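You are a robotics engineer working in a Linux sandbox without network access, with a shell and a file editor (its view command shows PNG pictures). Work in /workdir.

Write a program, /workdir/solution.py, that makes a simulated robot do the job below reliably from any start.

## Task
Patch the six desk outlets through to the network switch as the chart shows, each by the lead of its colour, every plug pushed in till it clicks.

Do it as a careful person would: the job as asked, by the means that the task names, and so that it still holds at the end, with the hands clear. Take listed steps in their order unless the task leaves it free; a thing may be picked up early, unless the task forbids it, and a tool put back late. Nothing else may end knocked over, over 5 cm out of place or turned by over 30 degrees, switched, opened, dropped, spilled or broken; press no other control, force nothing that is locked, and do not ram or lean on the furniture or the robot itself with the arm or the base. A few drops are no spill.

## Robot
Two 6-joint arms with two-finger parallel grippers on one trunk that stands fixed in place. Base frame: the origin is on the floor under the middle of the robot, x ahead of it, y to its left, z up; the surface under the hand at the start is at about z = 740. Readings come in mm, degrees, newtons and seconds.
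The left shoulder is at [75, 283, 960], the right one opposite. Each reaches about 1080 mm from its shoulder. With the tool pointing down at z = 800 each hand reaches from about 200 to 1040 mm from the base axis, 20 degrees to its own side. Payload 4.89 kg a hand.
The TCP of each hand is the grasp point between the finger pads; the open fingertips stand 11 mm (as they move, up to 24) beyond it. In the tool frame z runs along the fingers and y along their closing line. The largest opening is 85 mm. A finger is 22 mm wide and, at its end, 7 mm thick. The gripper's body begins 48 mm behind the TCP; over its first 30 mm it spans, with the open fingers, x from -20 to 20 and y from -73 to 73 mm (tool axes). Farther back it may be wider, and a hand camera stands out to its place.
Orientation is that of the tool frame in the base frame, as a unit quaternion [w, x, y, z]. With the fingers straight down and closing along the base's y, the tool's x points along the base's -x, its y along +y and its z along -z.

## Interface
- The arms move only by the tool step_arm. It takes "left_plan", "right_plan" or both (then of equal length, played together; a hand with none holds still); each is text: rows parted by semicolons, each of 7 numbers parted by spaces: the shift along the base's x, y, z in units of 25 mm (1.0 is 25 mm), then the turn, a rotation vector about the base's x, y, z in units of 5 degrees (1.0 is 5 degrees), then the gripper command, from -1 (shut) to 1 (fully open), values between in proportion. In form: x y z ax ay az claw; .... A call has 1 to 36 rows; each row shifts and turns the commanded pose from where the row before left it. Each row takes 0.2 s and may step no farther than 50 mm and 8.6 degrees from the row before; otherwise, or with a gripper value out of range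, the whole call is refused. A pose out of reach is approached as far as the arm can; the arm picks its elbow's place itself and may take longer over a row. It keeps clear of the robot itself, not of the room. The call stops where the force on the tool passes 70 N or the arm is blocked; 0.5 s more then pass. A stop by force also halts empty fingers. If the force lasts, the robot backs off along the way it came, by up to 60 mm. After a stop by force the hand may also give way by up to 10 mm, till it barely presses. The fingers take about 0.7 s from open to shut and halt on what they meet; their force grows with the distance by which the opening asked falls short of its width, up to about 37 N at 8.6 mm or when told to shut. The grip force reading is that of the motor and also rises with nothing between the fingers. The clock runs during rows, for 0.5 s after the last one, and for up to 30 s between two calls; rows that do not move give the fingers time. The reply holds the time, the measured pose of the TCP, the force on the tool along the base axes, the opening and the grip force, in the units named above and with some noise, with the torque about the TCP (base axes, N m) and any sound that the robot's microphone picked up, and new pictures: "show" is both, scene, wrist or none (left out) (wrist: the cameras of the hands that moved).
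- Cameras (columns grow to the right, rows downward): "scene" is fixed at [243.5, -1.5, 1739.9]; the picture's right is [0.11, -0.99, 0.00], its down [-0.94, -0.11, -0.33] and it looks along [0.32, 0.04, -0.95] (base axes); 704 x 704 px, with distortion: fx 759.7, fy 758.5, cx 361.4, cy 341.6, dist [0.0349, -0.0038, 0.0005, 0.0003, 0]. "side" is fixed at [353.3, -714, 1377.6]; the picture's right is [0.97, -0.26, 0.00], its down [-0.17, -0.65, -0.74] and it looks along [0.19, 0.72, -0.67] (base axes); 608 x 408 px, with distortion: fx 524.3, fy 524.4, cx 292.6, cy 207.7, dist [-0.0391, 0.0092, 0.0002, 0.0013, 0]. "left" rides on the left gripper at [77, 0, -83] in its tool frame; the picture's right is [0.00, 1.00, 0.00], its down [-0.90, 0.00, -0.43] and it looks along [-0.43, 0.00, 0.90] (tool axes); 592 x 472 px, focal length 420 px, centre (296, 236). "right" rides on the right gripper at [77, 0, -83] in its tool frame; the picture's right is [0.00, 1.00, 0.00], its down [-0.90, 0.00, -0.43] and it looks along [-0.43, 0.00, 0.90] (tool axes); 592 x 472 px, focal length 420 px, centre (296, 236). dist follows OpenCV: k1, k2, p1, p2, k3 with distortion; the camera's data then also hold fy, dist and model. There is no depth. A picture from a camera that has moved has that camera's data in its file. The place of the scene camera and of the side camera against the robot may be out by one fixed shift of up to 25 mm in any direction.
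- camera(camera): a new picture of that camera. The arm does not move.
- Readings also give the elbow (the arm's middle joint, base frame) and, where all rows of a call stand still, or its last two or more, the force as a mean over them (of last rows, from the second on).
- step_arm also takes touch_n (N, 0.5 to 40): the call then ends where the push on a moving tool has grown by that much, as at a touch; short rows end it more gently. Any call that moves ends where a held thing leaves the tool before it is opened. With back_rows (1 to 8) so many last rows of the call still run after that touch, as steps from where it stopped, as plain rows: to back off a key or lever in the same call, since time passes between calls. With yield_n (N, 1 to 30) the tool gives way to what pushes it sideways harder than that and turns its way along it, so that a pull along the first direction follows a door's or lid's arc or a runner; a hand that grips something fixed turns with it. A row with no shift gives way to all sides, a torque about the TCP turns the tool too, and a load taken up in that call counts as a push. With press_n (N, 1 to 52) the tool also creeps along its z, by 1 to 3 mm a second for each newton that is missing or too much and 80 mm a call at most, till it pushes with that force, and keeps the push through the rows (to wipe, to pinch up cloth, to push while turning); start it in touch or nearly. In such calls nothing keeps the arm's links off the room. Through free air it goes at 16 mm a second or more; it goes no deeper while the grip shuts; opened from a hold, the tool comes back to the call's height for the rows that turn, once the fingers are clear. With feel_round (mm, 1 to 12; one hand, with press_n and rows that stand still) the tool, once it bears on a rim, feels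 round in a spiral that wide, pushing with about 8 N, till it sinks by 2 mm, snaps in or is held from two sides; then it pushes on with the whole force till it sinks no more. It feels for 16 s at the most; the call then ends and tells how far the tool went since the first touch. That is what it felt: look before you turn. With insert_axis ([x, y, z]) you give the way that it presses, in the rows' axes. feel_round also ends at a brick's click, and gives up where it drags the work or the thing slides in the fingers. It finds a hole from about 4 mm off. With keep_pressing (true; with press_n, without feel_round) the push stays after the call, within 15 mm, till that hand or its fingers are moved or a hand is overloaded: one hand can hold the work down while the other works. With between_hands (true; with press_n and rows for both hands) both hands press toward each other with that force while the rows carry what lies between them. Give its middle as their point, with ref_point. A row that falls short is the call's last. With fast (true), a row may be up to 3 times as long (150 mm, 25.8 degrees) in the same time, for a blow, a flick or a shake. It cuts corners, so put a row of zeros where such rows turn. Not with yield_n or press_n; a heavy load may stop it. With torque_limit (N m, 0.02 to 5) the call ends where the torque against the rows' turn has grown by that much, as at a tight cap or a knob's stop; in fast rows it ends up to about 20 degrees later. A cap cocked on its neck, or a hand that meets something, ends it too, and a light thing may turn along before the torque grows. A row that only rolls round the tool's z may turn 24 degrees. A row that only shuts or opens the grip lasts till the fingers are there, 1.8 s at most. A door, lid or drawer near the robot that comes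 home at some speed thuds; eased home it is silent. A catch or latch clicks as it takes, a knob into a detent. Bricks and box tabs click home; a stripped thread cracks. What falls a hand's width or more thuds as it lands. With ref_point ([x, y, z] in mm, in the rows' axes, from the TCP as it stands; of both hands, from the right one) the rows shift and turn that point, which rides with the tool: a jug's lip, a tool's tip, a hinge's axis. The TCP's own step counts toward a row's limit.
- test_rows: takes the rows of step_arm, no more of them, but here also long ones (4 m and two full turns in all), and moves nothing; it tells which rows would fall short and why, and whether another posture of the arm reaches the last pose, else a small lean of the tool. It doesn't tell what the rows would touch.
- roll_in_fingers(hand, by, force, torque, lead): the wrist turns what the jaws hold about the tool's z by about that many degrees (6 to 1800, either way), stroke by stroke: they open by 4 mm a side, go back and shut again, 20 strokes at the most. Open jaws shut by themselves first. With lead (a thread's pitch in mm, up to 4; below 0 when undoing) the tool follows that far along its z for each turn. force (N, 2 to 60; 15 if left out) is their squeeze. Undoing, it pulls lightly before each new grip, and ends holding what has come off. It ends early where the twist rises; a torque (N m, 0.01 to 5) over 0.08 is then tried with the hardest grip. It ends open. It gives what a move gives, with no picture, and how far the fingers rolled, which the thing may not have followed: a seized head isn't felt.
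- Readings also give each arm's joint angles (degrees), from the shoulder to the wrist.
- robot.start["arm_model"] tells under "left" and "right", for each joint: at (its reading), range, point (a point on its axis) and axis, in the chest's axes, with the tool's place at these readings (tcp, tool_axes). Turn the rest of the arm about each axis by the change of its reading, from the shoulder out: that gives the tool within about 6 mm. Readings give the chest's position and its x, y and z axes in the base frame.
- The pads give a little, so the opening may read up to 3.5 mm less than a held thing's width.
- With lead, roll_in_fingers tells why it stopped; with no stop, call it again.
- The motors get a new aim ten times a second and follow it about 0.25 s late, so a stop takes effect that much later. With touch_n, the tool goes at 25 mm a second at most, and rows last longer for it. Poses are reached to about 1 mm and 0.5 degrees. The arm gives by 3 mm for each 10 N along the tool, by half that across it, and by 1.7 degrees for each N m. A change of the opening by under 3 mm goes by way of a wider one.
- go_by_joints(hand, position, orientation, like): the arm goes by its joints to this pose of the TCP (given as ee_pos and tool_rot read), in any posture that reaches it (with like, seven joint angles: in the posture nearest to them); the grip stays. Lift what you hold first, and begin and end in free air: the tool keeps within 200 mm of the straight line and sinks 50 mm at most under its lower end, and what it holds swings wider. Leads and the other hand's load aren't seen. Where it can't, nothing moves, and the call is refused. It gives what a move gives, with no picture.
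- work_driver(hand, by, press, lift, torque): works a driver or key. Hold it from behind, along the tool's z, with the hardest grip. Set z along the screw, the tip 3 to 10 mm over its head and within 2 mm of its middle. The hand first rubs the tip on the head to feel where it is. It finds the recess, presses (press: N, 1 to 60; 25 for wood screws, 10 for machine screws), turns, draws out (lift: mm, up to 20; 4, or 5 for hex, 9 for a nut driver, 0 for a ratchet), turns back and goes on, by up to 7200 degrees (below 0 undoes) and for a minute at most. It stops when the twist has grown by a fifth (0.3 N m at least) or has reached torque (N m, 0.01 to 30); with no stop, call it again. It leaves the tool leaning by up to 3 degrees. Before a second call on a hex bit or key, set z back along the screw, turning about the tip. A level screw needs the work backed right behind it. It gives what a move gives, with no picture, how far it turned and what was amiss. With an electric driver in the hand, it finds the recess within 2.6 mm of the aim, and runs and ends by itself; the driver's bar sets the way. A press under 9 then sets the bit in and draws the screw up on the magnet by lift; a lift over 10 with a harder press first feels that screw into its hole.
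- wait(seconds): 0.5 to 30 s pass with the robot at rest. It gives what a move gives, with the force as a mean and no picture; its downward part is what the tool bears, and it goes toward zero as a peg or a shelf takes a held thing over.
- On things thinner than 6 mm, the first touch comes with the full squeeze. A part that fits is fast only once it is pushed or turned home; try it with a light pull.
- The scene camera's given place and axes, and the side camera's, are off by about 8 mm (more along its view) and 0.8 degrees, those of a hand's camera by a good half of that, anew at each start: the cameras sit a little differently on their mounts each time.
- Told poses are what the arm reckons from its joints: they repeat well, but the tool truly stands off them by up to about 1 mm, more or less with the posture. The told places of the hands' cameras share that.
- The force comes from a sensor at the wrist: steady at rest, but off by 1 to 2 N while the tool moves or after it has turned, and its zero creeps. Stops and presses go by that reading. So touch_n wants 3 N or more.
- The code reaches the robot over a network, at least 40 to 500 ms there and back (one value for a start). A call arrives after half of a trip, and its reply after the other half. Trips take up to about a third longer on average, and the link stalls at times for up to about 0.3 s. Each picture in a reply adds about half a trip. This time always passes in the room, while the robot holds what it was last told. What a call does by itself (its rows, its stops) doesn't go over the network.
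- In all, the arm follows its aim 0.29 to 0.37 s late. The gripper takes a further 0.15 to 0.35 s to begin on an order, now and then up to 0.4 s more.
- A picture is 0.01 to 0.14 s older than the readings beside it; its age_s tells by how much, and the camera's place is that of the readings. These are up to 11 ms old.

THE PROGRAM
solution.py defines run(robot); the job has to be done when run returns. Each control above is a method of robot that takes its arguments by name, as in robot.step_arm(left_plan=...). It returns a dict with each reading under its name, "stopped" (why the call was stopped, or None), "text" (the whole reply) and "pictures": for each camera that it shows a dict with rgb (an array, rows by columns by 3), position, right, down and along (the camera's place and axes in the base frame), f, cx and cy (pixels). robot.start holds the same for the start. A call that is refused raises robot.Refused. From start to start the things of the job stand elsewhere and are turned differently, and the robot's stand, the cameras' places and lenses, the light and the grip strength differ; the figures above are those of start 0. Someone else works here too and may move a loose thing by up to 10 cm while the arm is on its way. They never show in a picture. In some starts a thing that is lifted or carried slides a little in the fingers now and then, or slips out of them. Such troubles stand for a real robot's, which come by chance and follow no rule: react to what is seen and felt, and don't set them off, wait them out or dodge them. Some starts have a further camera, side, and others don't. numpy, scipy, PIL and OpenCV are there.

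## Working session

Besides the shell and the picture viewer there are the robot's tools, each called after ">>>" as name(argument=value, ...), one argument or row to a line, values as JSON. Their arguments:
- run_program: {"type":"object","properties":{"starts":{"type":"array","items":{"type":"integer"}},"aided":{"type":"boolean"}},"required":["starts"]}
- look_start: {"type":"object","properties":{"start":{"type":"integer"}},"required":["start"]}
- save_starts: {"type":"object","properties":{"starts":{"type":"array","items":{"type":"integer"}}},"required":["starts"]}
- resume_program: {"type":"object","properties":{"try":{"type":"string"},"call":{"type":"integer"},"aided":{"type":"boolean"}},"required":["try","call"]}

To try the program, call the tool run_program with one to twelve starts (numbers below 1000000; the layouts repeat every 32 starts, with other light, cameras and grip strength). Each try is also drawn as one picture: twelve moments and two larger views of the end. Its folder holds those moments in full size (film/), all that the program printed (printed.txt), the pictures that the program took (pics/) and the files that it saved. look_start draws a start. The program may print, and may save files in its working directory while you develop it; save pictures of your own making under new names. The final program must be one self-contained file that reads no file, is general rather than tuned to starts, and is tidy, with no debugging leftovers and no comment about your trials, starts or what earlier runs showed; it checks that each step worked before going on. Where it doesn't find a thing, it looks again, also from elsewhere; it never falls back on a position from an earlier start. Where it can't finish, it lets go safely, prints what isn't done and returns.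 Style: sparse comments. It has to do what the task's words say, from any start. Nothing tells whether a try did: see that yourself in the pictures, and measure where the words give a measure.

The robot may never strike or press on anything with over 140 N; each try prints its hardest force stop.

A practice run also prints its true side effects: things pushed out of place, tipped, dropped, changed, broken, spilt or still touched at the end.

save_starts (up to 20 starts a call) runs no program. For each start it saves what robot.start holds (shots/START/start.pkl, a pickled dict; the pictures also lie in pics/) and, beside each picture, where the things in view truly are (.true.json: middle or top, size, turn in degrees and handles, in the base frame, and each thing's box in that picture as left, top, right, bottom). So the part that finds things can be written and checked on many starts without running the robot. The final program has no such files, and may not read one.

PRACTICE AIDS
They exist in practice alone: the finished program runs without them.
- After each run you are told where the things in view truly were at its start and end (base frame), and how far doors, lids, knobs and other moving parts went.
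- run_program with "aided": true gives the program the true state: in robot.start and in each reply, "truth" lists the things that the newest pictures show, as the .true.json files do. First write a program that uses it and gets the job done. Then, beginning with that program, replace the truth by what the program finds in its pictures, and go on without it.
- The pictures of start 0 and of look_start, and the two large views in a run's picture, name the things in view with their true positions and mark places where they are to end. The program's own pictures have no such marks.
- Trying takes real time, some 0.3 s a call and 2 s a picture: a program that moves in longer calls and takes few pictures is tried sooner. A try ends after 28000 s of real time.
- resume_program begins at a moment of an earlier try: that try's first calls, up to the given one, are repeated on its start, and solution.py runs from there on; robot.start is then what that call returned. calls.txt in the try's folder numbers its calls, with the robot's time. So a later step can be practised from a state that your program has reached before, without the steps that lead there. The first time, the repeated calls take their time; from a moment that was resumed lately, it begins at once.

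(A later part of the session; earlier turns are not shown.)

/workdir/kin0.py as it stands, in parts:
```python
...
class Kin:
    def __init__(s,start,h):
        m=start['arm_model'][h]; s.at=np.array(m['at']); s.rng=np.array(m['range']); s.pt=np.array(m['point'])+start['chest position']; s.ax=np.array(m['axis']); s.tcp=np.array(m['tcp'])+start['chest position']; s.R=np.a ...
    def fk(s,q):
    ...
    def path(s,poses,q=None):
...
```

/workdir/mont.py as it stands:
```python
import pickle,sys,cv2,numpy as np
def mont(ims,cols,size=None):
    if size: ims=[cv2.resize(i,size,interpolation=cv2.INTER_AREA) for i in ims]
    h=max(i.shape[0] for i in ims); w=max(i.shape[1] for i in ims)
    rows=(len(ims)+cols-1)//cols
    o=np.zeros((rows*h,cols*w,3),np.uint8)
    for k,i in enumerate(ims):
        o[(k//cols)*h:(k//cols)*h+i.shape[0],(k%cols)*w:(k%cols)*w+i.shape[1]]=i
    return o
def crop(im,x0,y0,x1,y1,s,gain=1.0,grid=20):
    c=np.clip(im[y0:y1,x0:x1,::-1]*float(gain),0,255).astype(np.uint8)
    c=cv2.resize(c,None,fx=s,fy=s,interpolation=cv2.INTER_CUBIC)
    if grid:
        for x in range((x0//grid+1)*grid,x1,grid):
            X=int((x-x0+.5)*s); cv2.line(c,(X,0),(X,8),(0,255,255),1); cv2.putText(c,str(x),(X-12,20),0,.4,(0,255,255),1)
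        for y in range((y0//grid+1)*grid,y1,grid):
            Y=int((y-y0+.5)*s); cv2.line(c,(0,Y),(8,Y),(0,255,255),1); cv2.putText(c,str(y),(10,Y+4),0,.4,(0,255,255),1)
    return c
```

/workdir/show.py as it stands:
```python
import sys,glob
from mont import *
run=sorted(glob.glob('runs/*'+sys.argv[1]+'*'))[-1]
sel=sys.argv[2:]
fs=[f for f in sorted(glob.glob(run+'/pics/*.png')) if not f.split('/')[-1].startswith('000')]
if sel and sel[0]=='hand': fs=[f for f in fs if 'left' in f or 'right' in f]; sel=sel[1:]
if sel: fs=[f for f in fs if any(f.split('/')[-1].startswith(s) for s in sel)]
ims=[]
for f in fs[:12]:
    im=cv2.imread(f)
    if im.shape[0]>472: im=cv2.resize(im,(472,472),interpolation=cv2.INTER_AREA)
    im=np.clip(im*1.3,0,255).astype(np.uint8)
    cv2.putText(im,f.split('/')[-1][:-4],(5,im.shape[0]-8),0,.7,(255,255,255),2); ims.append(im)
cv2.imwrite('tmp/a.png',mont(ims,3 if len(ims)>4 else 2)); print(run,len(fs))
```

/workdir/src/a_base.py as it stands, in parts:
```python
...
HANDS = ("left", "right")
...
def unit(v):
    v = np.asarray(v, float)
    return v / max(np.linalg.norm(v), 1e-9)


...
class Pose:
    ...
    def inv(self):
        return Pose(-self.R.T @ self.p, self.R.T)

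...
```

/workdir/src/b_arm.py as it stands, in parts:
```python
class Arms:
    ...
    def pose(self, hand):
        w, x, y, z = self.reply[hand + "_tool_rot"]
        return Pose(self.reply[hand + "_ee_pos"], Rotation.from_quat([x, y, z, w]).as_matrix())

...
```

View /workdir/tmp/a.png

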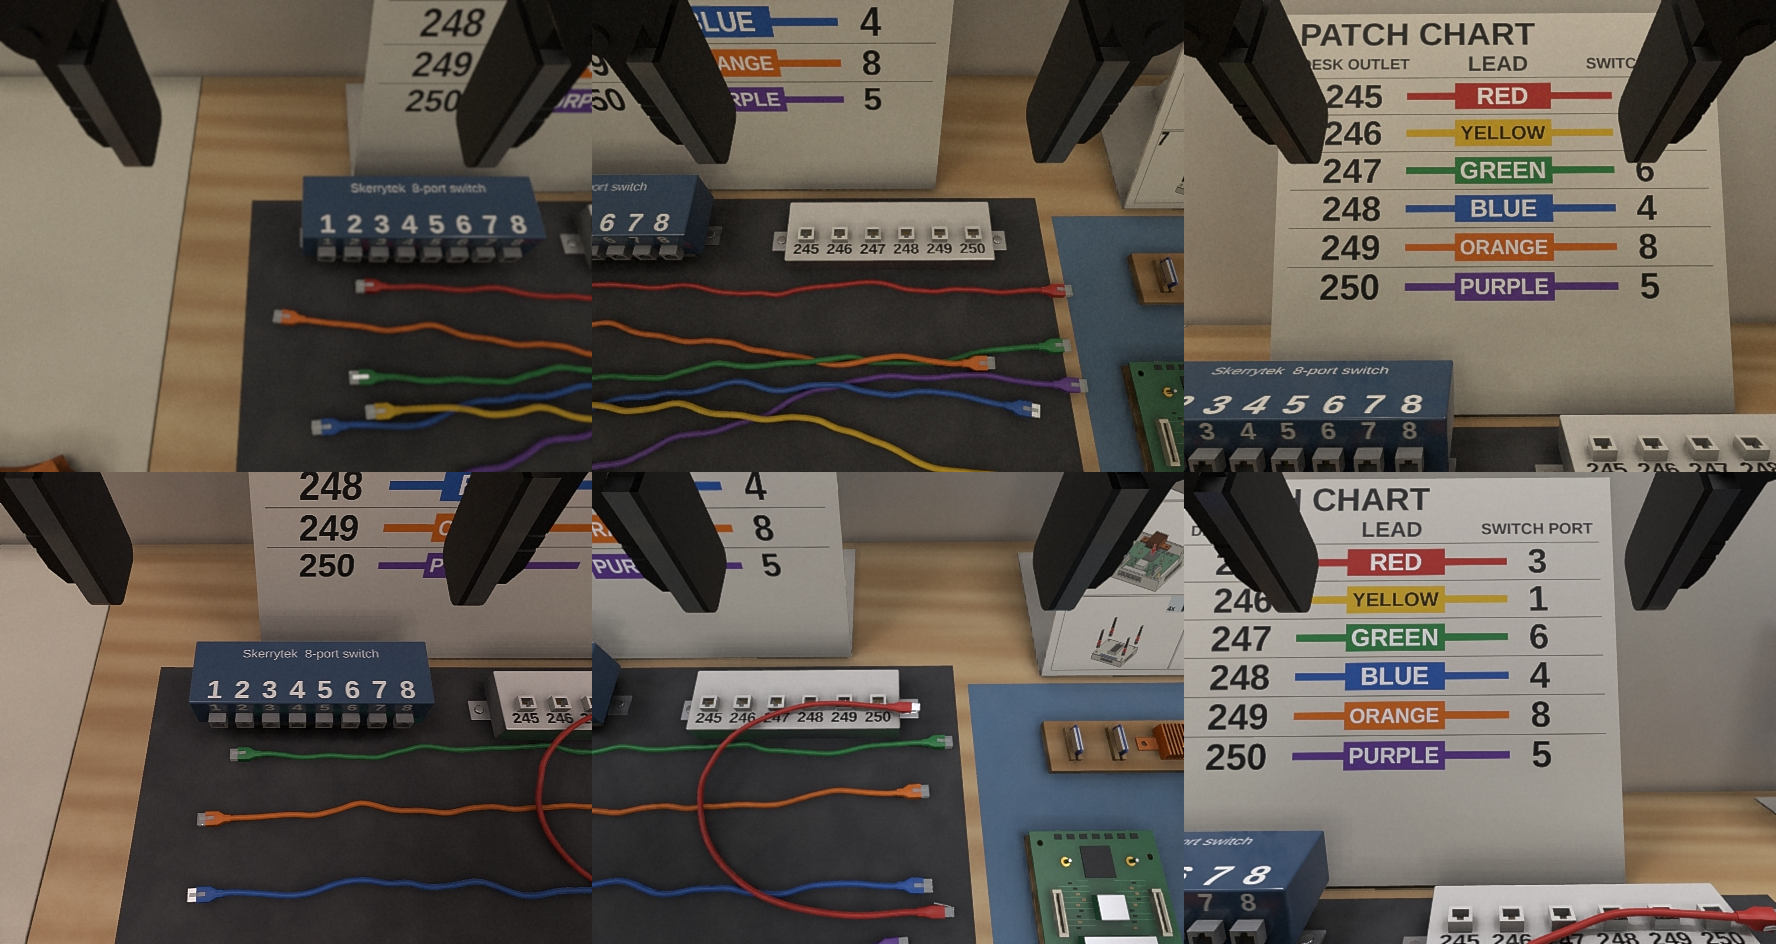

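View /workdir/tmp/b.png

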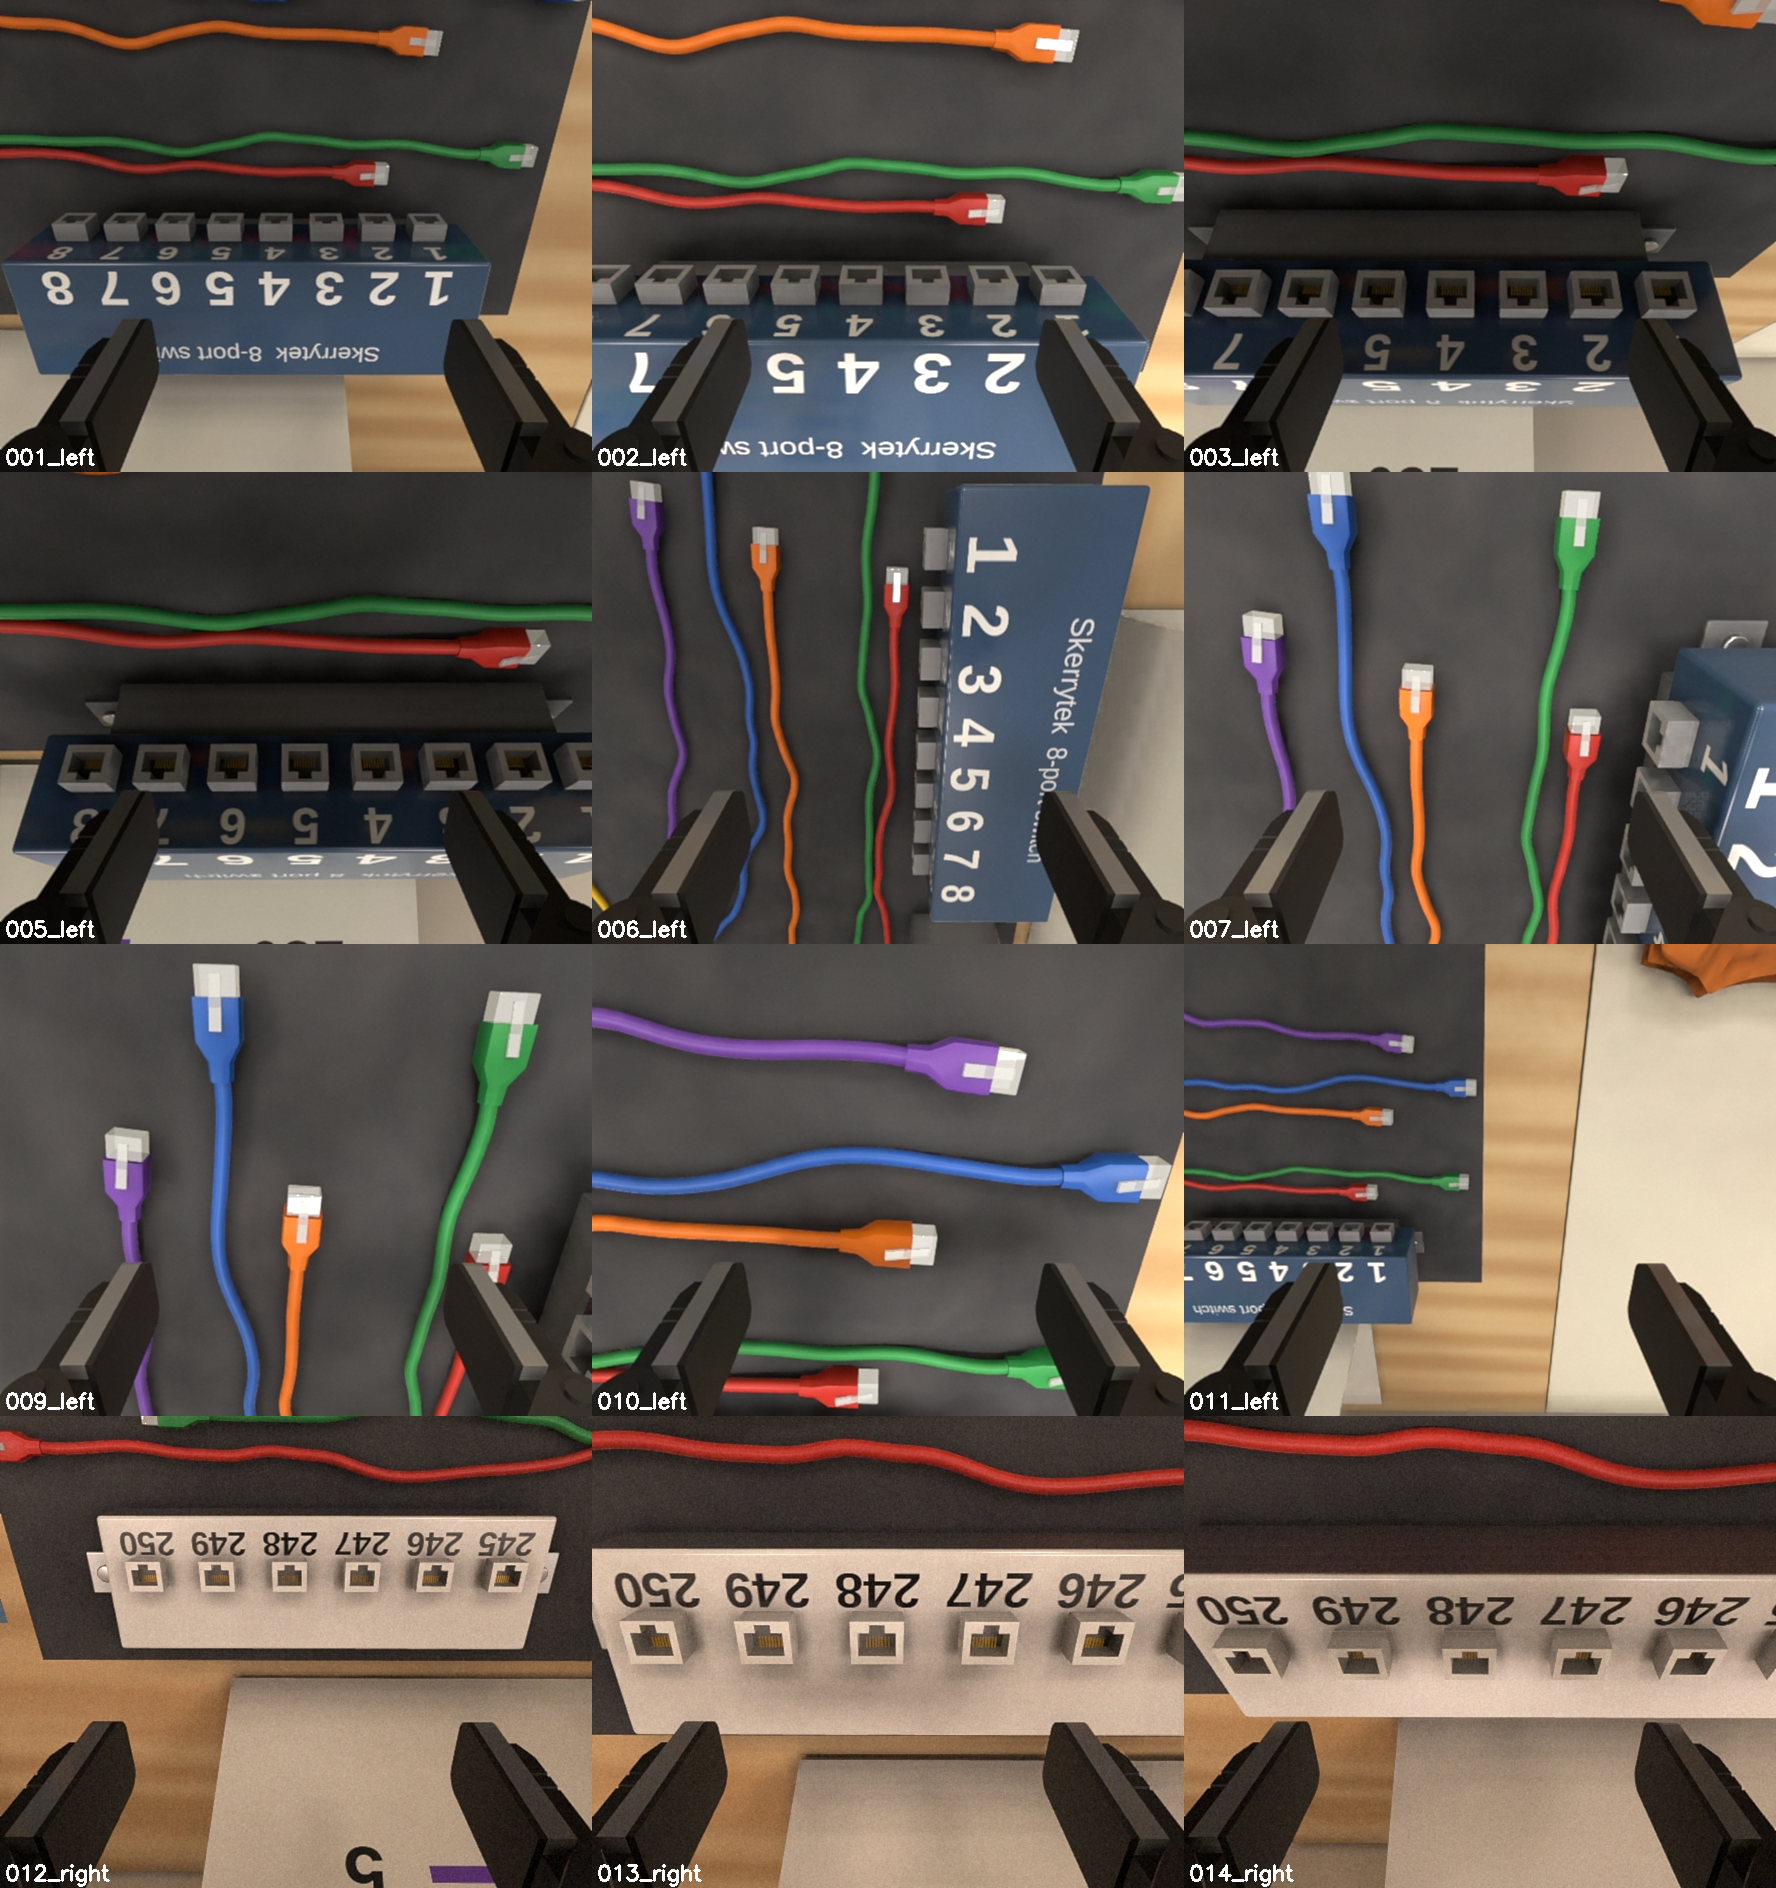

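```bash
cd /workdir && python3 show.py 006 003 009 015 016 025_left 025_right 032; cat runs/006_start0/solution.py | tail -60
```

```text
runs/006_start0 11
    def pose(s,h): return np.array(s.last[h+'_ee_pos']),qmat(s.last[h+'_tool_rot'])
    def go(s,h,p=None,R=None,g=None,step=40,astep=8,hold=1,**kw):
        p0,R0_=s.pose(h)
        p=p0 if p is None else np.array(p,float); R=R0_ if R is None else R
        if g is not None: s.g[h]=g
        w=np.degrees(Rot.from_matrix(R@R0_.T).as_rotvec()); d=p-p0
        n=max(1,int(np.ceil(max(np.linalg.norm(d)/step,np.linalg.norm(w)/astep))))
        row=' '.join('%.5f'%x for x in [*(d/n/25),*(w/n/5),s.g[h]])
        rows=[row]*n+['0 0 0 0 0 0 %.4f'%s.g[h]]*hold
        s.last=s.r.step_arm(**{h+'_plan':';'.join(rows)},**kw)
        p1,R1=s.pose(h)
        print(h,'t=%.1f'%s.last['clock'],'aim',p.round(1),'err',(p1-p).round(1),np.degrees(Rot.from_matrix(R1@R.T).as_rotvec()).round(1),'F',s.last[h+'_wrist_force'],'open',s.last[h+'_opening'],s.last['stopped'])
        s.log.append(s.last)
        return s.last
    def save(s): pickle.dump(s.log,open('log.pkl','wb'))
def frame(a,n):
    a=np.array(a,float);a/=np.linalg.norm(a);n=np.array(n,float);n=n-a*(a@n);n/=np.linalg.norm(n)
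    return np.stack([a,np.cross(n,a),n],1)
def hold(tau,front,lead=-1.0):
    t=np.radians(tau);z=np.array([np.sin(t),0,-np.cos(t)]);x=np.array([np.cos(t),0,np.sin(t)])*(1 if front else -1)
    return np.array([lead-24*np.sin(t)-11*np.cos(t),0,24*np.cos(t)+11*np.sin(t)-4.3]),np.stack([x,np.cross(z,x),z],1)
def tool(o,F,G): return np.array(o)+F@G[0],F@G[1]
def go2(s,T,g={},step=40,astep=8,hold=1,**kw):
    D={};n=1
    s.g.update(g)
    for h,(p,R) in T.items():
        p0,R0_=s.pose(h);w=np.degrees(Rot.from_matrix(R@R0_.T).as_rotvec());d=p-p0;D[h]=(d,w)
        n=max(n,int(np.ceil(max(np.linalg.norm(d)/step,np.linalg.norm(w)/astep))))
    pl={h+'_plan':';'.join([' '.join('%.5f'%x for x in [*(d/n/25),*(w/n/5),s.g[h]])]*n+['0 0 0 0 0 0 %.4f'%s.g[h]]*hold) for h,(d,w) in D.items()}
    s.last=s.r.step_arm(**pl,**kw); s.log.append(s.last)
    print('t=%.1f'%s.last['clock'],*[(h,(s.pose(h)[0]-T[h][0]).round(1).tolist(),s.last[h+'_wrist_force'],s.last[h+'_opening']) for h in T],s.last['stopped'],heard(s.last))
def heard(r): return [l for l in r['text'].split('\n') if 'heard' in l or 'went since' in l]
R0.go2=go2
UP=np.array([0,0,1.])
def flat(c,yaw):
    F=frame([np.cos(np.radians(yaw)),np.sin(np.radians(yaw)),0],UP); return np.array(c)+7*F[:,0],F
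def patch(a,cl,yl,cr,yr,port,outlet,tau):
    S=dict(show='wrist')
    GL=hold(0,False);GR=hold(tau,True,-1 if tau<33 else 0)
    ol,Fl=flat(cl,yl);orr,Fr=flat(cr,yr)
    a.go2({'left':tool(ol+60*UP,Fl,GL),'right':tool(orr+60*UP,Fr,GR)},{'left':-.4,'right':-.4})
    a.go2({'left':tool(ol,Fl,GL),'right':tool(orr,Fr,GR)})
    a.go2({'left':tool(ol,Fl,GL),'right':tool(orr,Fr,GR)},{'left':-1,'right':-1},hold=4,**S)
    a.go2({'left':tool(ol+50*UP,Fl,GL),'right':tool(orr+50*UP,Fr,GR)})
    a.go2({'left':tool([480,200,800],Fl,GL),'right':tool([480,-320,800],Fr,GR)})
    a.go2({'left':tool([520,170,900],frame([1,1,0],UP),GL),'right':tool([520,-270,900],frame([-1,-1,0],UP),GR)})
    FS=frame([1,0,0],UP);FO=frame([0,0,-1],[-1,0,0])
    P=np.array([704,34+26*(8-port),788.]);O=np.array([730,-95.4-36*(outlet-245),780.])
    a.go2({'left':tool(P+[-25,0,90],FS,GL),'right':tool(O+[-30,0,100],FO,GR)},show='both')
    a.go2({'left':tool(P+[-14,0,0],FS,GL),'right':tool(O+[0,0,14],FO,GR)},show='both')
    a.go2({'left':tool(P+[2,0,0],FS,GL)},step=2,touch_n=20,**S)
    a.go('right',hold=1,press_n=15,feel_round=5,insert_axis=[0,0,-1],**S); print(heard(a.last))
    a.go2({h:a.pose(h) for h in a.g},{'left':-.5,'right':-.5},hold=3)
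    a.go2({h:(a.pose(h)[0]-60*a.pose(h)[1][:,2],a.pose(h)[1]) for h in a.g},**S)
    a.go2({'left':([520,330,980],rz(45)@DOWN),'right':([520,-330,980],rz(45)@DOWN)},show='scene')
def run(robot):
    a=R0(robot)
    patch(a,[621,208,745],86,[588,-321,745],-94,8,249,35)
    patch(a,[596,278,745],89,[450,-207,750],-137,4,248,35)
    a.save()
```

View /workdir/tmp/a.png

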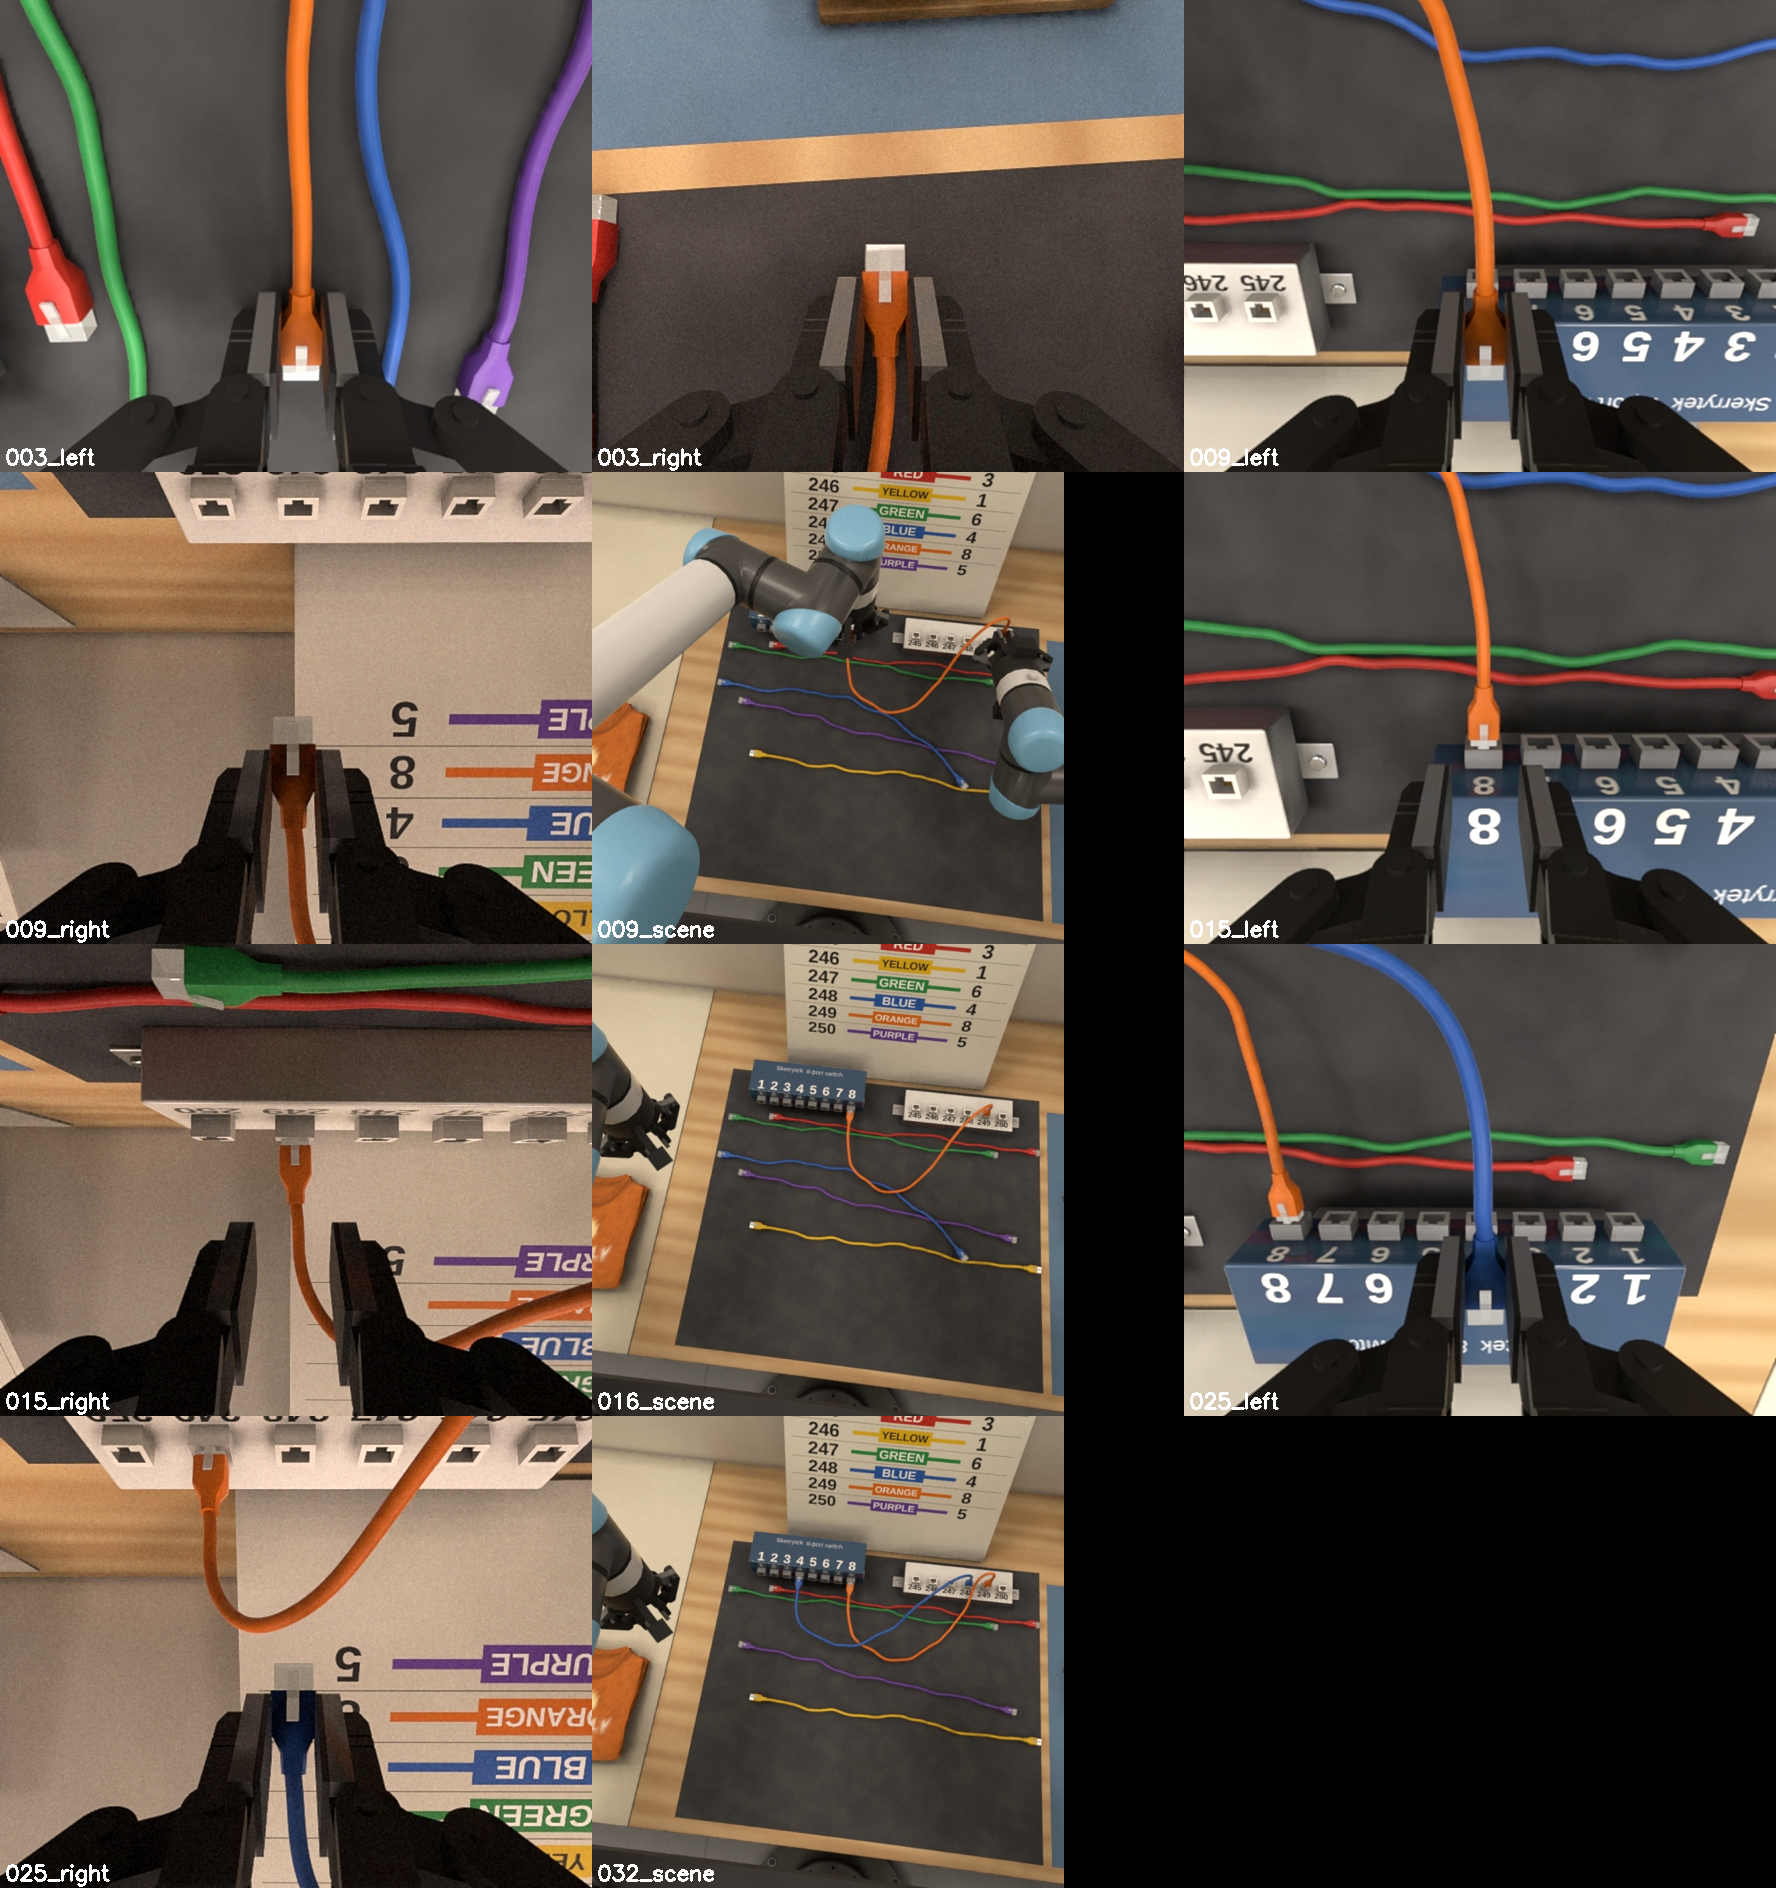

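```bash
cd /workdir && cat > src/c_view.py <<'E'


class View:
    """A hand camera's picture. `mount` is how the camera truly sits against its told place."""

    def __init__(self, picture, mount):
        self.f = np.array([picture["f"], picture.get("fy", picture["f"])], float)
        self.centre = np.array([picture["cx"], picture["cy"]], float) - 0.5
        self.rgb = np.ascontiguousarray(picture["rgb"]).astype(np.float32)
        if picture.get("dist") is not None:
            lens = np.array([[self.f[0], 0, self.centre[0]], [0, self.f[1], self.centre[1]], [0, 0, 1]])
            self.rgb = cv2.undistort(self.rgb, lens, np.array(picture["dist"], float))
        axes = np.stack([picture["right"], picture["down"], picture["along"]], 1)
        self.told = Pose(picture["position"], Rotation.from_matrix(axes).as_matrix())
        self.pose = self.told @ mount

    def project(self, points, pose=None):
        local = (pose or self.pose).inv()(points)
        return local[..., :2] / np.maximum(local[..., 2:], 1.0) * self.f + self.centre

    def ray(self, pixel):
        return self.pose.R @ unit([*(np.asarray(pixel) - self.centre) / self.f, 1.0])

    def meet(self, pixel, plane):
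        """The point where a pixel's ray meets the x-y plane of a pose."""
        ray, normal = self.ray(pixel), plane.R[:, 2]
        return self.pose.p + ray * ((plane.p - self.pose.p) @ normal) / (ray @ normal)

    def sample(self, points, image=None):
        pixels = self.project(points).astype(np.float32)
        return cv2.remap(self.rgb if image is None else image, pixels, None, cv2.INTER_LINEAR)

    def shows(self, points):
        """Which points are in the picture and not behind the open fingers."""
        pixels = self.project(points)
        across, down = np.moveaxis((pixels - self.centre) / self.f, -1, 0)
        inside = ((pixels > 1) & (pixels < np.array(self.rgb.shape[1::-1]) - 2)).all(-1)
        return inside & ((down < 0.15) | (np.abs(across) < 0.27))


class Sheet:
    """A pixel grid on the x-y plane of a pose: columns run along x, rows along y."""

    def __init__(self, plane, xs, ys, grain):
        self.plane, self.grain, self.corner = plane, grain, np.array([xs[0], ys[0]], float)
        u, v = np.meshgrid(np.arange(xs[0], xs[1] + grain / 2, grain), np.arange(ys[0], ys[1] + grain / 2, grain))
        self.points = plane(np.stack([u, v, 0 * u], -1))

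    def point(self, pixels):
        flat = np.asarray(pixels, float) * self.grain + self.corner
        return self.plane(np.concatenate([flat, 0 * flat[..., :1]], -1))

    def pixel(self, points):
        return (self.plane.inv()(points)[..., :2] - self.corner) / self.grain
E
cat > dev.py <<'E'
import glob,pickle,json,sys,time
for _f in sorted(glob.glob('/workdir/src/*.py')): exec(compile(open(_f).read(),_f,'exec'))
from mont import mont
np.set_printoptions(precision=2,suppress=True,linewidth=200)
def u8(im,g=1): return np.clip(im[...,::-1]*g,0,255).astype(np.uint8).copy()
S8=[1,5,6,13,15,16,19,20,23,25,26,31]
def log8(s): return pickle.load(open(f'/workdir/runs/008_start{s}/log.pkl','rb'))
def picof(path):
    d=json.load(open(path[:-4]+'.json')); d['rgb']=cv2.imread(path)[...,::-1]; return d
E
cat runs/008_start1/pics/001_left.json; echo; cat > tmp/c1.py <<'E'
from dev import *
import matplotlib
E
python3 -c "import matplotlib; print(matplotlib.__version__)"; python3 -c "import skimage"; python3 - <<'E'
import json,glob,collections
zs=collections.Counter()
for s in range(32):
    for f in glob.glob(f'/workdir/shots/{s}/pics/*scene.true.json'):
        t=json.load(open(f))
        if s==0: print(t[:2] if isinstance(t,list) else list(t.items())[:2])
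        for o in (t if isinstance(t,list) else t['things']):
            if 'plug' in o['name']: zs[round(o.get('middle',o.get('top'))[2])]+=1
print(sorted(zs.items()))
E
```

```text
{"position": [593.6, 190.8, 1171.6], "right": [0.0006, 1.0, -0.0007], "down": [0.9034, -0.0003, 0.4289], "along": [0.4289, -0.0009, -0.9034], "f": 419.8, "cx": 296.0, "cy": 236.0, "age_s": 0.037}
[('time_s', 0.0), ('things', [{'name': 'patch lead', 'centre': [685.0, -78.0, 743.0], 'corners': [[692.0, 171.0, 745.0], [678.0, -327.0, 745.0], [678.0, -327.0, 745.0], [692.0, 171.0, 745.0]], 'top_z': 745.0, 'box': [287, 258, 644, 311]}, {'name': 'patch plug', 'centre': [693.0, 187.0, 745.0], 'size': [14.0, 11.0, 30.0], 'yaw': 178.0, 'tilt': 90, 'foot_top_z': [740.0, 751.0], 'box': [264, 253, 288, 264]}, {'name': 'patch plug', 'centre': [677.0, -343.0, 745.0], 'size': [14.0, 11.0, 30.0], 'yaw': -2.0, 'tilt': 90, 'foot_top_z': [740.0, 751.0], 'box': [643, 304, 669, 317]}, {'name': 'patch lead', 'centre': [447.0, -78.0, 743.0], 'corners': [[439.0, -326.0, 745.0], [439.0, -326.0, 745.0], [457.0, 171.0, 745.0], [457.0, 171.0, 745.0]], 'top_z': 745.0, 'box': [260, 421, 644, 484]}, {'name': 'patch plug', 'centre': [458.0, 187.0, 745.0], 'size': [14.0, 11.0, 30.0], 'yaw': 178.0, 'tilt': 90, 'foot_top_z': [740.0, 751.0], 'box': [235, 414, 261, 427]}, {'name': 'patch plug', 'centre': [439.0, -342.0, 745.0], 'size': [14.0, 11.0, 30.0], 'yaw': -2.0, 'tilt': 90, 'foot_top_z': [740.0, 751.0], 'box': [642, 478, 671, 492]}, {'name': 'patch lead', 'centre': [671.0, 7.0, 743.0], 'corners': [[663.0, -242.0, 745.0], [663.0, -242.0, 745.0], [681.0, 256.0, 745.0], [681.0, 256.0, 745.0]], 'top_z': 745.0, 'box': [227, 259, 582, 314]}, {'name': 'patch plug', 'centre': [681.0, 272.0, 745.0], 'size': [14.0, 11.0, 30.0], 'yaw':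 178.0, 'tilt': 90, 'foot_top_z': [740.0, 751.0], 'box': [203, 252, 228, 265]}, {'name': 'patch plug', 'centre': [662.0, -258.0, 745.0], 'size': [14.0, 11.0, 30.0], 'yaw': -2.0, 'tilt': 90, 'foot_top_z': [740.0, 751.0], 'box': [580, 308, 606, 320]}, {'name': 'patch lead', 'centre': [565.0, 20.0, 744.0], 'corners': [[462.0, -196.0, 750.0], [462.0, -196.0, 750.0], [596.0, 262.0, 745.0], [596.0, 262.0, 745.0]], 'top_z': 750.0, 'box': [210, 314, 543, 452]}, {'name': 'patch plug', 'centre': [596.0, 278.0, 745.0], 'size': [14.0, 11.0, 30.0], 'yaw': 179.0, 'tilt': 90, 'foot_top_z': [740.0, 751.0], 'box': [187, 308, 212, 320]}, {'name': 'patch plug', 'centre': [450.0, -207.0, 750.0], 'size': [14.0, 11.0, 30.0], 'yaw': -47.0, 'tilt': 89, 'foot_top_z': [744.0, 756.0], 'box': [539, 450, 562, 475]}, {'name': 'patch lead', 'centre': [608.0, -57.0, 743.0], 'corners': [[589.0, -305.0, 745.0], [589.0, -305.0, 745.0], [620.0, 192.0, 745.0], [620.0, 192.0, 745.0]], 'top_z': 745.0, 'box': [265, 304, 628, 371]}, {'name': 'patch plug', 'centre': [621.0, 208.0, 745.0], 'size': [14.0, 11.0, 30.0], 'yaw': 176.0, 'tilt': 90, 'foot_top_z': [740.0, 751.0], 'box': [241, 297, 266, 309]}, {'name': 'patch plug', 'centre': [588.0, -321.0, 745.0], 'size': [14.0, 11.0, 30.0], 'yaw': -4.0, 'tilt': 90, 'foot_top_z': [740.0, 751.0], 'box': [627, 365, 653, 377]}, {'name': 'patch lead', 'centre': [527.0, -34.0, 743.0], 'corners': [[494.0, -281.0, 745.0], [494.0, -281.0, 745.0], [559.0, 213.0, 745.0], [559.0, 213.0, 745.0]], 'top_z': 745.0, 'box': [242, 344, 609, 438]}])]Traceback (most recent call last):
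  File "<string>", line 1, in <module>
    import matplotlib; print(matplotlib.__version__)
    ^^^^^^^^^^^^^^^^^
ModuleNotFoundError: No module named 'matplotlib'
Traceback (most recent call last):
  File "<string>", line 1, in <module>
    import skimage
ModuleNotFoundError: No module named 'skimage'
Traceback (most recent call last):
  File "<stdin>", line 8, in <module>
TypeError: 'NoneType' object is not subscriptable
```

```bash
cd /workdir && cat > tmp/c1.py <<'E'
import sys; sys.path.insert(0,'/workdir')
from dev import *
import collections
zs=collections.Counter()
for s in range(32):
    t=json.load(open(f'/workdir/shots/{s}/pics/000_scene.true.json'))
    for o in t['things']:
        if 'plug' in o['name']: zs[round(o['centre'][2])]+=1
print(sorted(zs.items()))
plot=np.zeros((700,1400,3),np.uint8)
for s in S8:
    L=log8(s)
    for h in HANDS:
        out=[]
        for r in L[:2]:
            v=View(r['pictures'][h],Pose())
            im=cv2.GaussianBlur(v.rgb,(0,0),1.0)
            top=im[:300].reshape(-1,3)
            g=top.mean(1); sat=(top.max(1)-top.min(1))/np.maximum(top.max(1),1)
            m=(sat<0.35)&(g<np.percentile(g,35))
            mat=np.median(top[m],0); out.append(mat)
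            q=top/mat*mat.mean(); q=q[g>mat.mean()*1.1][::5]
            mx=q.max(1);mn=q.min(1)
            hsv=cv2.cvtColor(q[None].astype(np.float32)/255,cv2.COLOR_RGB2HSV)[0]
            xs=(((hsv[:,0]+40)%360)/360*1399).astype(int); ys=((1-hsv[:,1])*699).astype(int)
            plot[ys,xs]=np.clip(q[:,::-1]*1.3,0,255)
        print(s,h,[(o/o.mean()).round(2).tolist()+[int(o.mean())] for o in out],v.f,'dist' in r['pictures'][h])
for d in range(0,360,20): cv2.putText(plot,str(d),(int((d+40)%360/360*1399),15),0,.45,(255,255,255))
for k in range(1,10): cv2.putText(plot,str(k/10),(0,int((1-k/10)*699)),0,.45,(255,255,255))
cv2.imwrite('tmp/a.png',plot)
E
python3 tmp/c1.py
```

```text
[(745, 282), (746, 18), (747, 8), (748, 1), (750, 6), (751, 2), (752, 1), (777, 1), (780, 1)]
1 left [[1.0499999523162842, 1.0, 0.949999988079071, 35], [1.0399999618530273, 1.0, 0.9599999785423279, 49]] [419.8 419.8] False
1 right [[1.0700000524520874, 1.0, 0.9300000071525574, 34], [1.059999942779541, 1.0099999904632568, 0.9300000071525574, 46]] [419.8 419.8] False
5 left [[1.0399999618530273, 1.0, 0.9599999785423279, 40], [1.0299999713897705, 1.0, 0.9700000286102295, 43]] [419.8 419.8] False
5 right [[1.0199999809265137, 0.9900000095367432, 1.0, 49], [1.0099999904632568, 0.9900000095367432, 1.0, 50]] [419.8 419.8] False
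6 left [[1.0299999713897705, 1.0099999904632568, 0.9599999785423279, 41], [1.0299999713897705, 1.0099999904632568, 0.9700000286102295, 47]] [419.8 419.8] False
6 right [[1.1100000143051147, 0.9800000190734863, 0.9100000262260437, 46], [1.100000023841858, 0.9800000190734863, 0.9200000166893005, 49]] [419.8 419.8] False
13 left [[1.1100000143051147, 1.0, 0.8899999856948853, 34], [1.1100000143051147, 0.9900000095367432, 0.8999999761581421, 41]] [419.8 419.8] False
13 right [[1.0399999618530273, 1.0, 0.949999988079071, 35], [1.0399999618530273, 1.0, 0.9599999785423279, 43]] [419.8 419.8] False
15 left [[1.0299999713897705, 0.9700000286102295, 1.0, 35], [1.0199999809265137, 0.9700000286102295, 1.0099999904632568, 47]] [419.8 419.8] False
15 right [[1.0399999618530273, 0.9700000286102295, 0.9900000095367432, 35], [1.0399999618530273, 0.9700000286102295, 1.0, 43]] [419.8 419.8] False
16 left [[1.1100000143051147, 1.0, 0.8899999856948853, 37], [1.100000023841858, 1.0, 0.8999999761581421, 47]] [419.8 419.8] False
16 right [[1.0800000429153442, 1.0, 0.9300000071525574, 44], [1.0700000524520874, 0.9900000095367432, 0.9300000071525574, 61]] [419.8 419.8] False
19 left [[1.090000033378601, 1.0, 0.9200000166893005, 44], [1.0800000429153442, 1.0, 0.9200000166893005, 47]] [419.8 419.8] False
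19 right [[1.090000033378601, 1.0, 0.9100000262260437, 47], [1.090000033378601, 1.0, 0.9100000262260437, 58]] [419.8 419.8] False
20 left [[1.0, 0.9700000286102295, 1.0299999713897705, 42], [0.9900000095367432, 0.9700000286102295, 1.0399999618530273, 57]] [419.8 419.8] False
20 right [[1.059999942779541, 0.9700000286102295, 0.9700000286102295, 51], [1.0499999523162842, 0.9700000286102295, 0.9800000190734863, 76]] [419.8 419.8] False
23 left [[1.0299999713897705, 1.0099999904632568, 0.9599999785423279, 35], [1.0299999713897705, 1.0099999904632568, 0.9700000286102295, 47]] [419.8 419.8] False
23 right [[1.0499999523162842, 0.9900000095367432, 0.949999988079071, 49], [1.0499999523162842, 0.9900000095367432, 0.949999988079071, 52]] [419.8 419.8] False
25 left [[1.0700000524520874, 0.9700000286102295, 0.9599999785423279, 34], [1.059999942779541, 0.9700000286102295, 0.9700000286102295, 46]] [419.8 419.8] False
25 right [[1.0, 0.9900000095367432, 1.0199999809265137, 43], [0.9900000095367432, 0.9800000190734863, 1.0299999713897705, 50]] [419.8 419.8] False
26 left [[1.1299999952316284, 0.9700000286102295, 0.8999999761581421, 32], [1.1200000047683716, 0.9700000286102295, 0.9100000262260437, 43]] [419.8 419.8] False
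26 right [[1.0800000429153442, 0.9800000190734863, 0.9399999976158142, 38], [1.0800000429153442, 0.9800000190734863, 0.9399999976158142, 43]] [419.8 419.8] False
31 left [[1.0, 0.9900000095367432, 1.0199999809265137, 34], [0.9900000095367432, 0.9900000095367432, 1.0199999809265137, 43]] [419.8 419.8] False
31 right [[1.059999942779541, 0.9800000190734863, 0.949999988079071, 32], [1.059999942779541, 0.9800000190734863, 0.9599999785423279, 43]] [419.8 419.8] False
```

View /workdir/tmp/a.png

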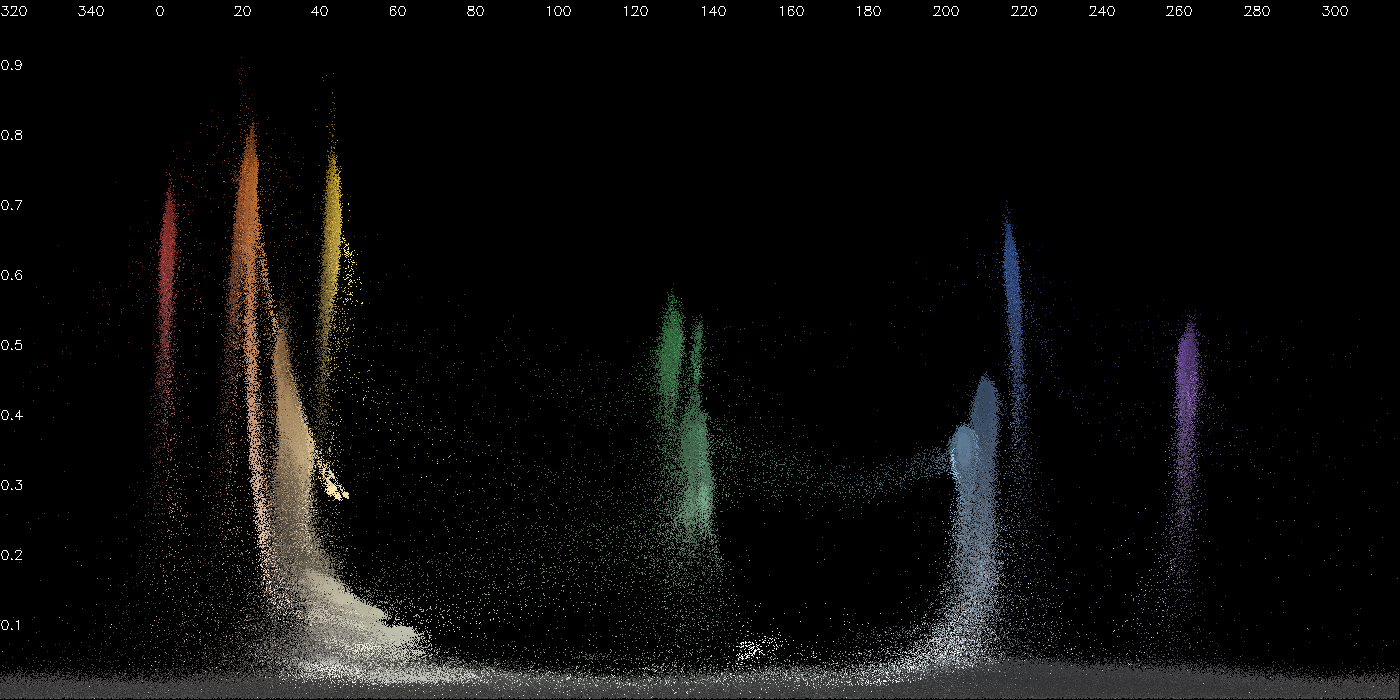

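```bash
cd /workdir && cat > tmp/c2.py <<'E'
import sys; sys.path.insert(0,'/workdir')
from dev import *
P='runs/004_start0/pics/'
def grid(im,sh,step=5):
    im=u8(im,255/np.percentile(im,99))
    for k in range(-200,200,step):
        x=int((k-sh.corner[0])/sh.grain); y=int((k-sh.corner[1])/sh.grain)
        cv2.line(im,(x,0),(x,6),(0,255,255)); cv2.line(im,(0,y),(6,y),(0,255,255))
        if k%10==0: cv2.putText(im,str(k),(x-8,18),0,.35,(0,255,255)); cv2.putText(im,str(k),(8,y+4),0,.35,(0,255,255))
    return im
ims=[]
for n in ('003_left','005_left','002_left'):
    v=View(picof(P+n+'.png'),Pose())
    sh=Sheet(Pose([704,138,788],np.stack([-Y,-Z,X],1)),(-40,40),(-20,15),0.1)
    ims.append(grid(v.sample(sh.points),sh))
for n in ('012_right','013_right','014_right'):
    v=View(picof(P+n+'.png'),Pose())
    sh=Sheet(Pose([730,-220,780],np.stack([-Y,-X,-Z],1)),(-40,40),(-15,20),0.1)
    ims.append(grid(v.sample(sh.points),sh))
cv2.imwrite('tmp/a.png',mont([ims[i] for i in (0,3,1,4,2,5)],2))
st=pickle.load(open('shots/0/start.pkl','rb')); print(st['arm_model']['left']['range'],st['arm_model']['right']['range'])
E
python3 tmp/c2.py
```

```text
[[-170.0, 170.0], [-95.0, 112.0], [0.0, 0.0], [2.0, 164.0], [-66.0, 273.0], [-170.0, 170.0], [-175.0, 175.0]] [[-170.0, 170.0], [-95.0, 112.0], [0.0, 0.0], [2.0, 164.0], [-66.0, 273.0], [-170.0, 170.0], [-175.0, 175.0]]
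```

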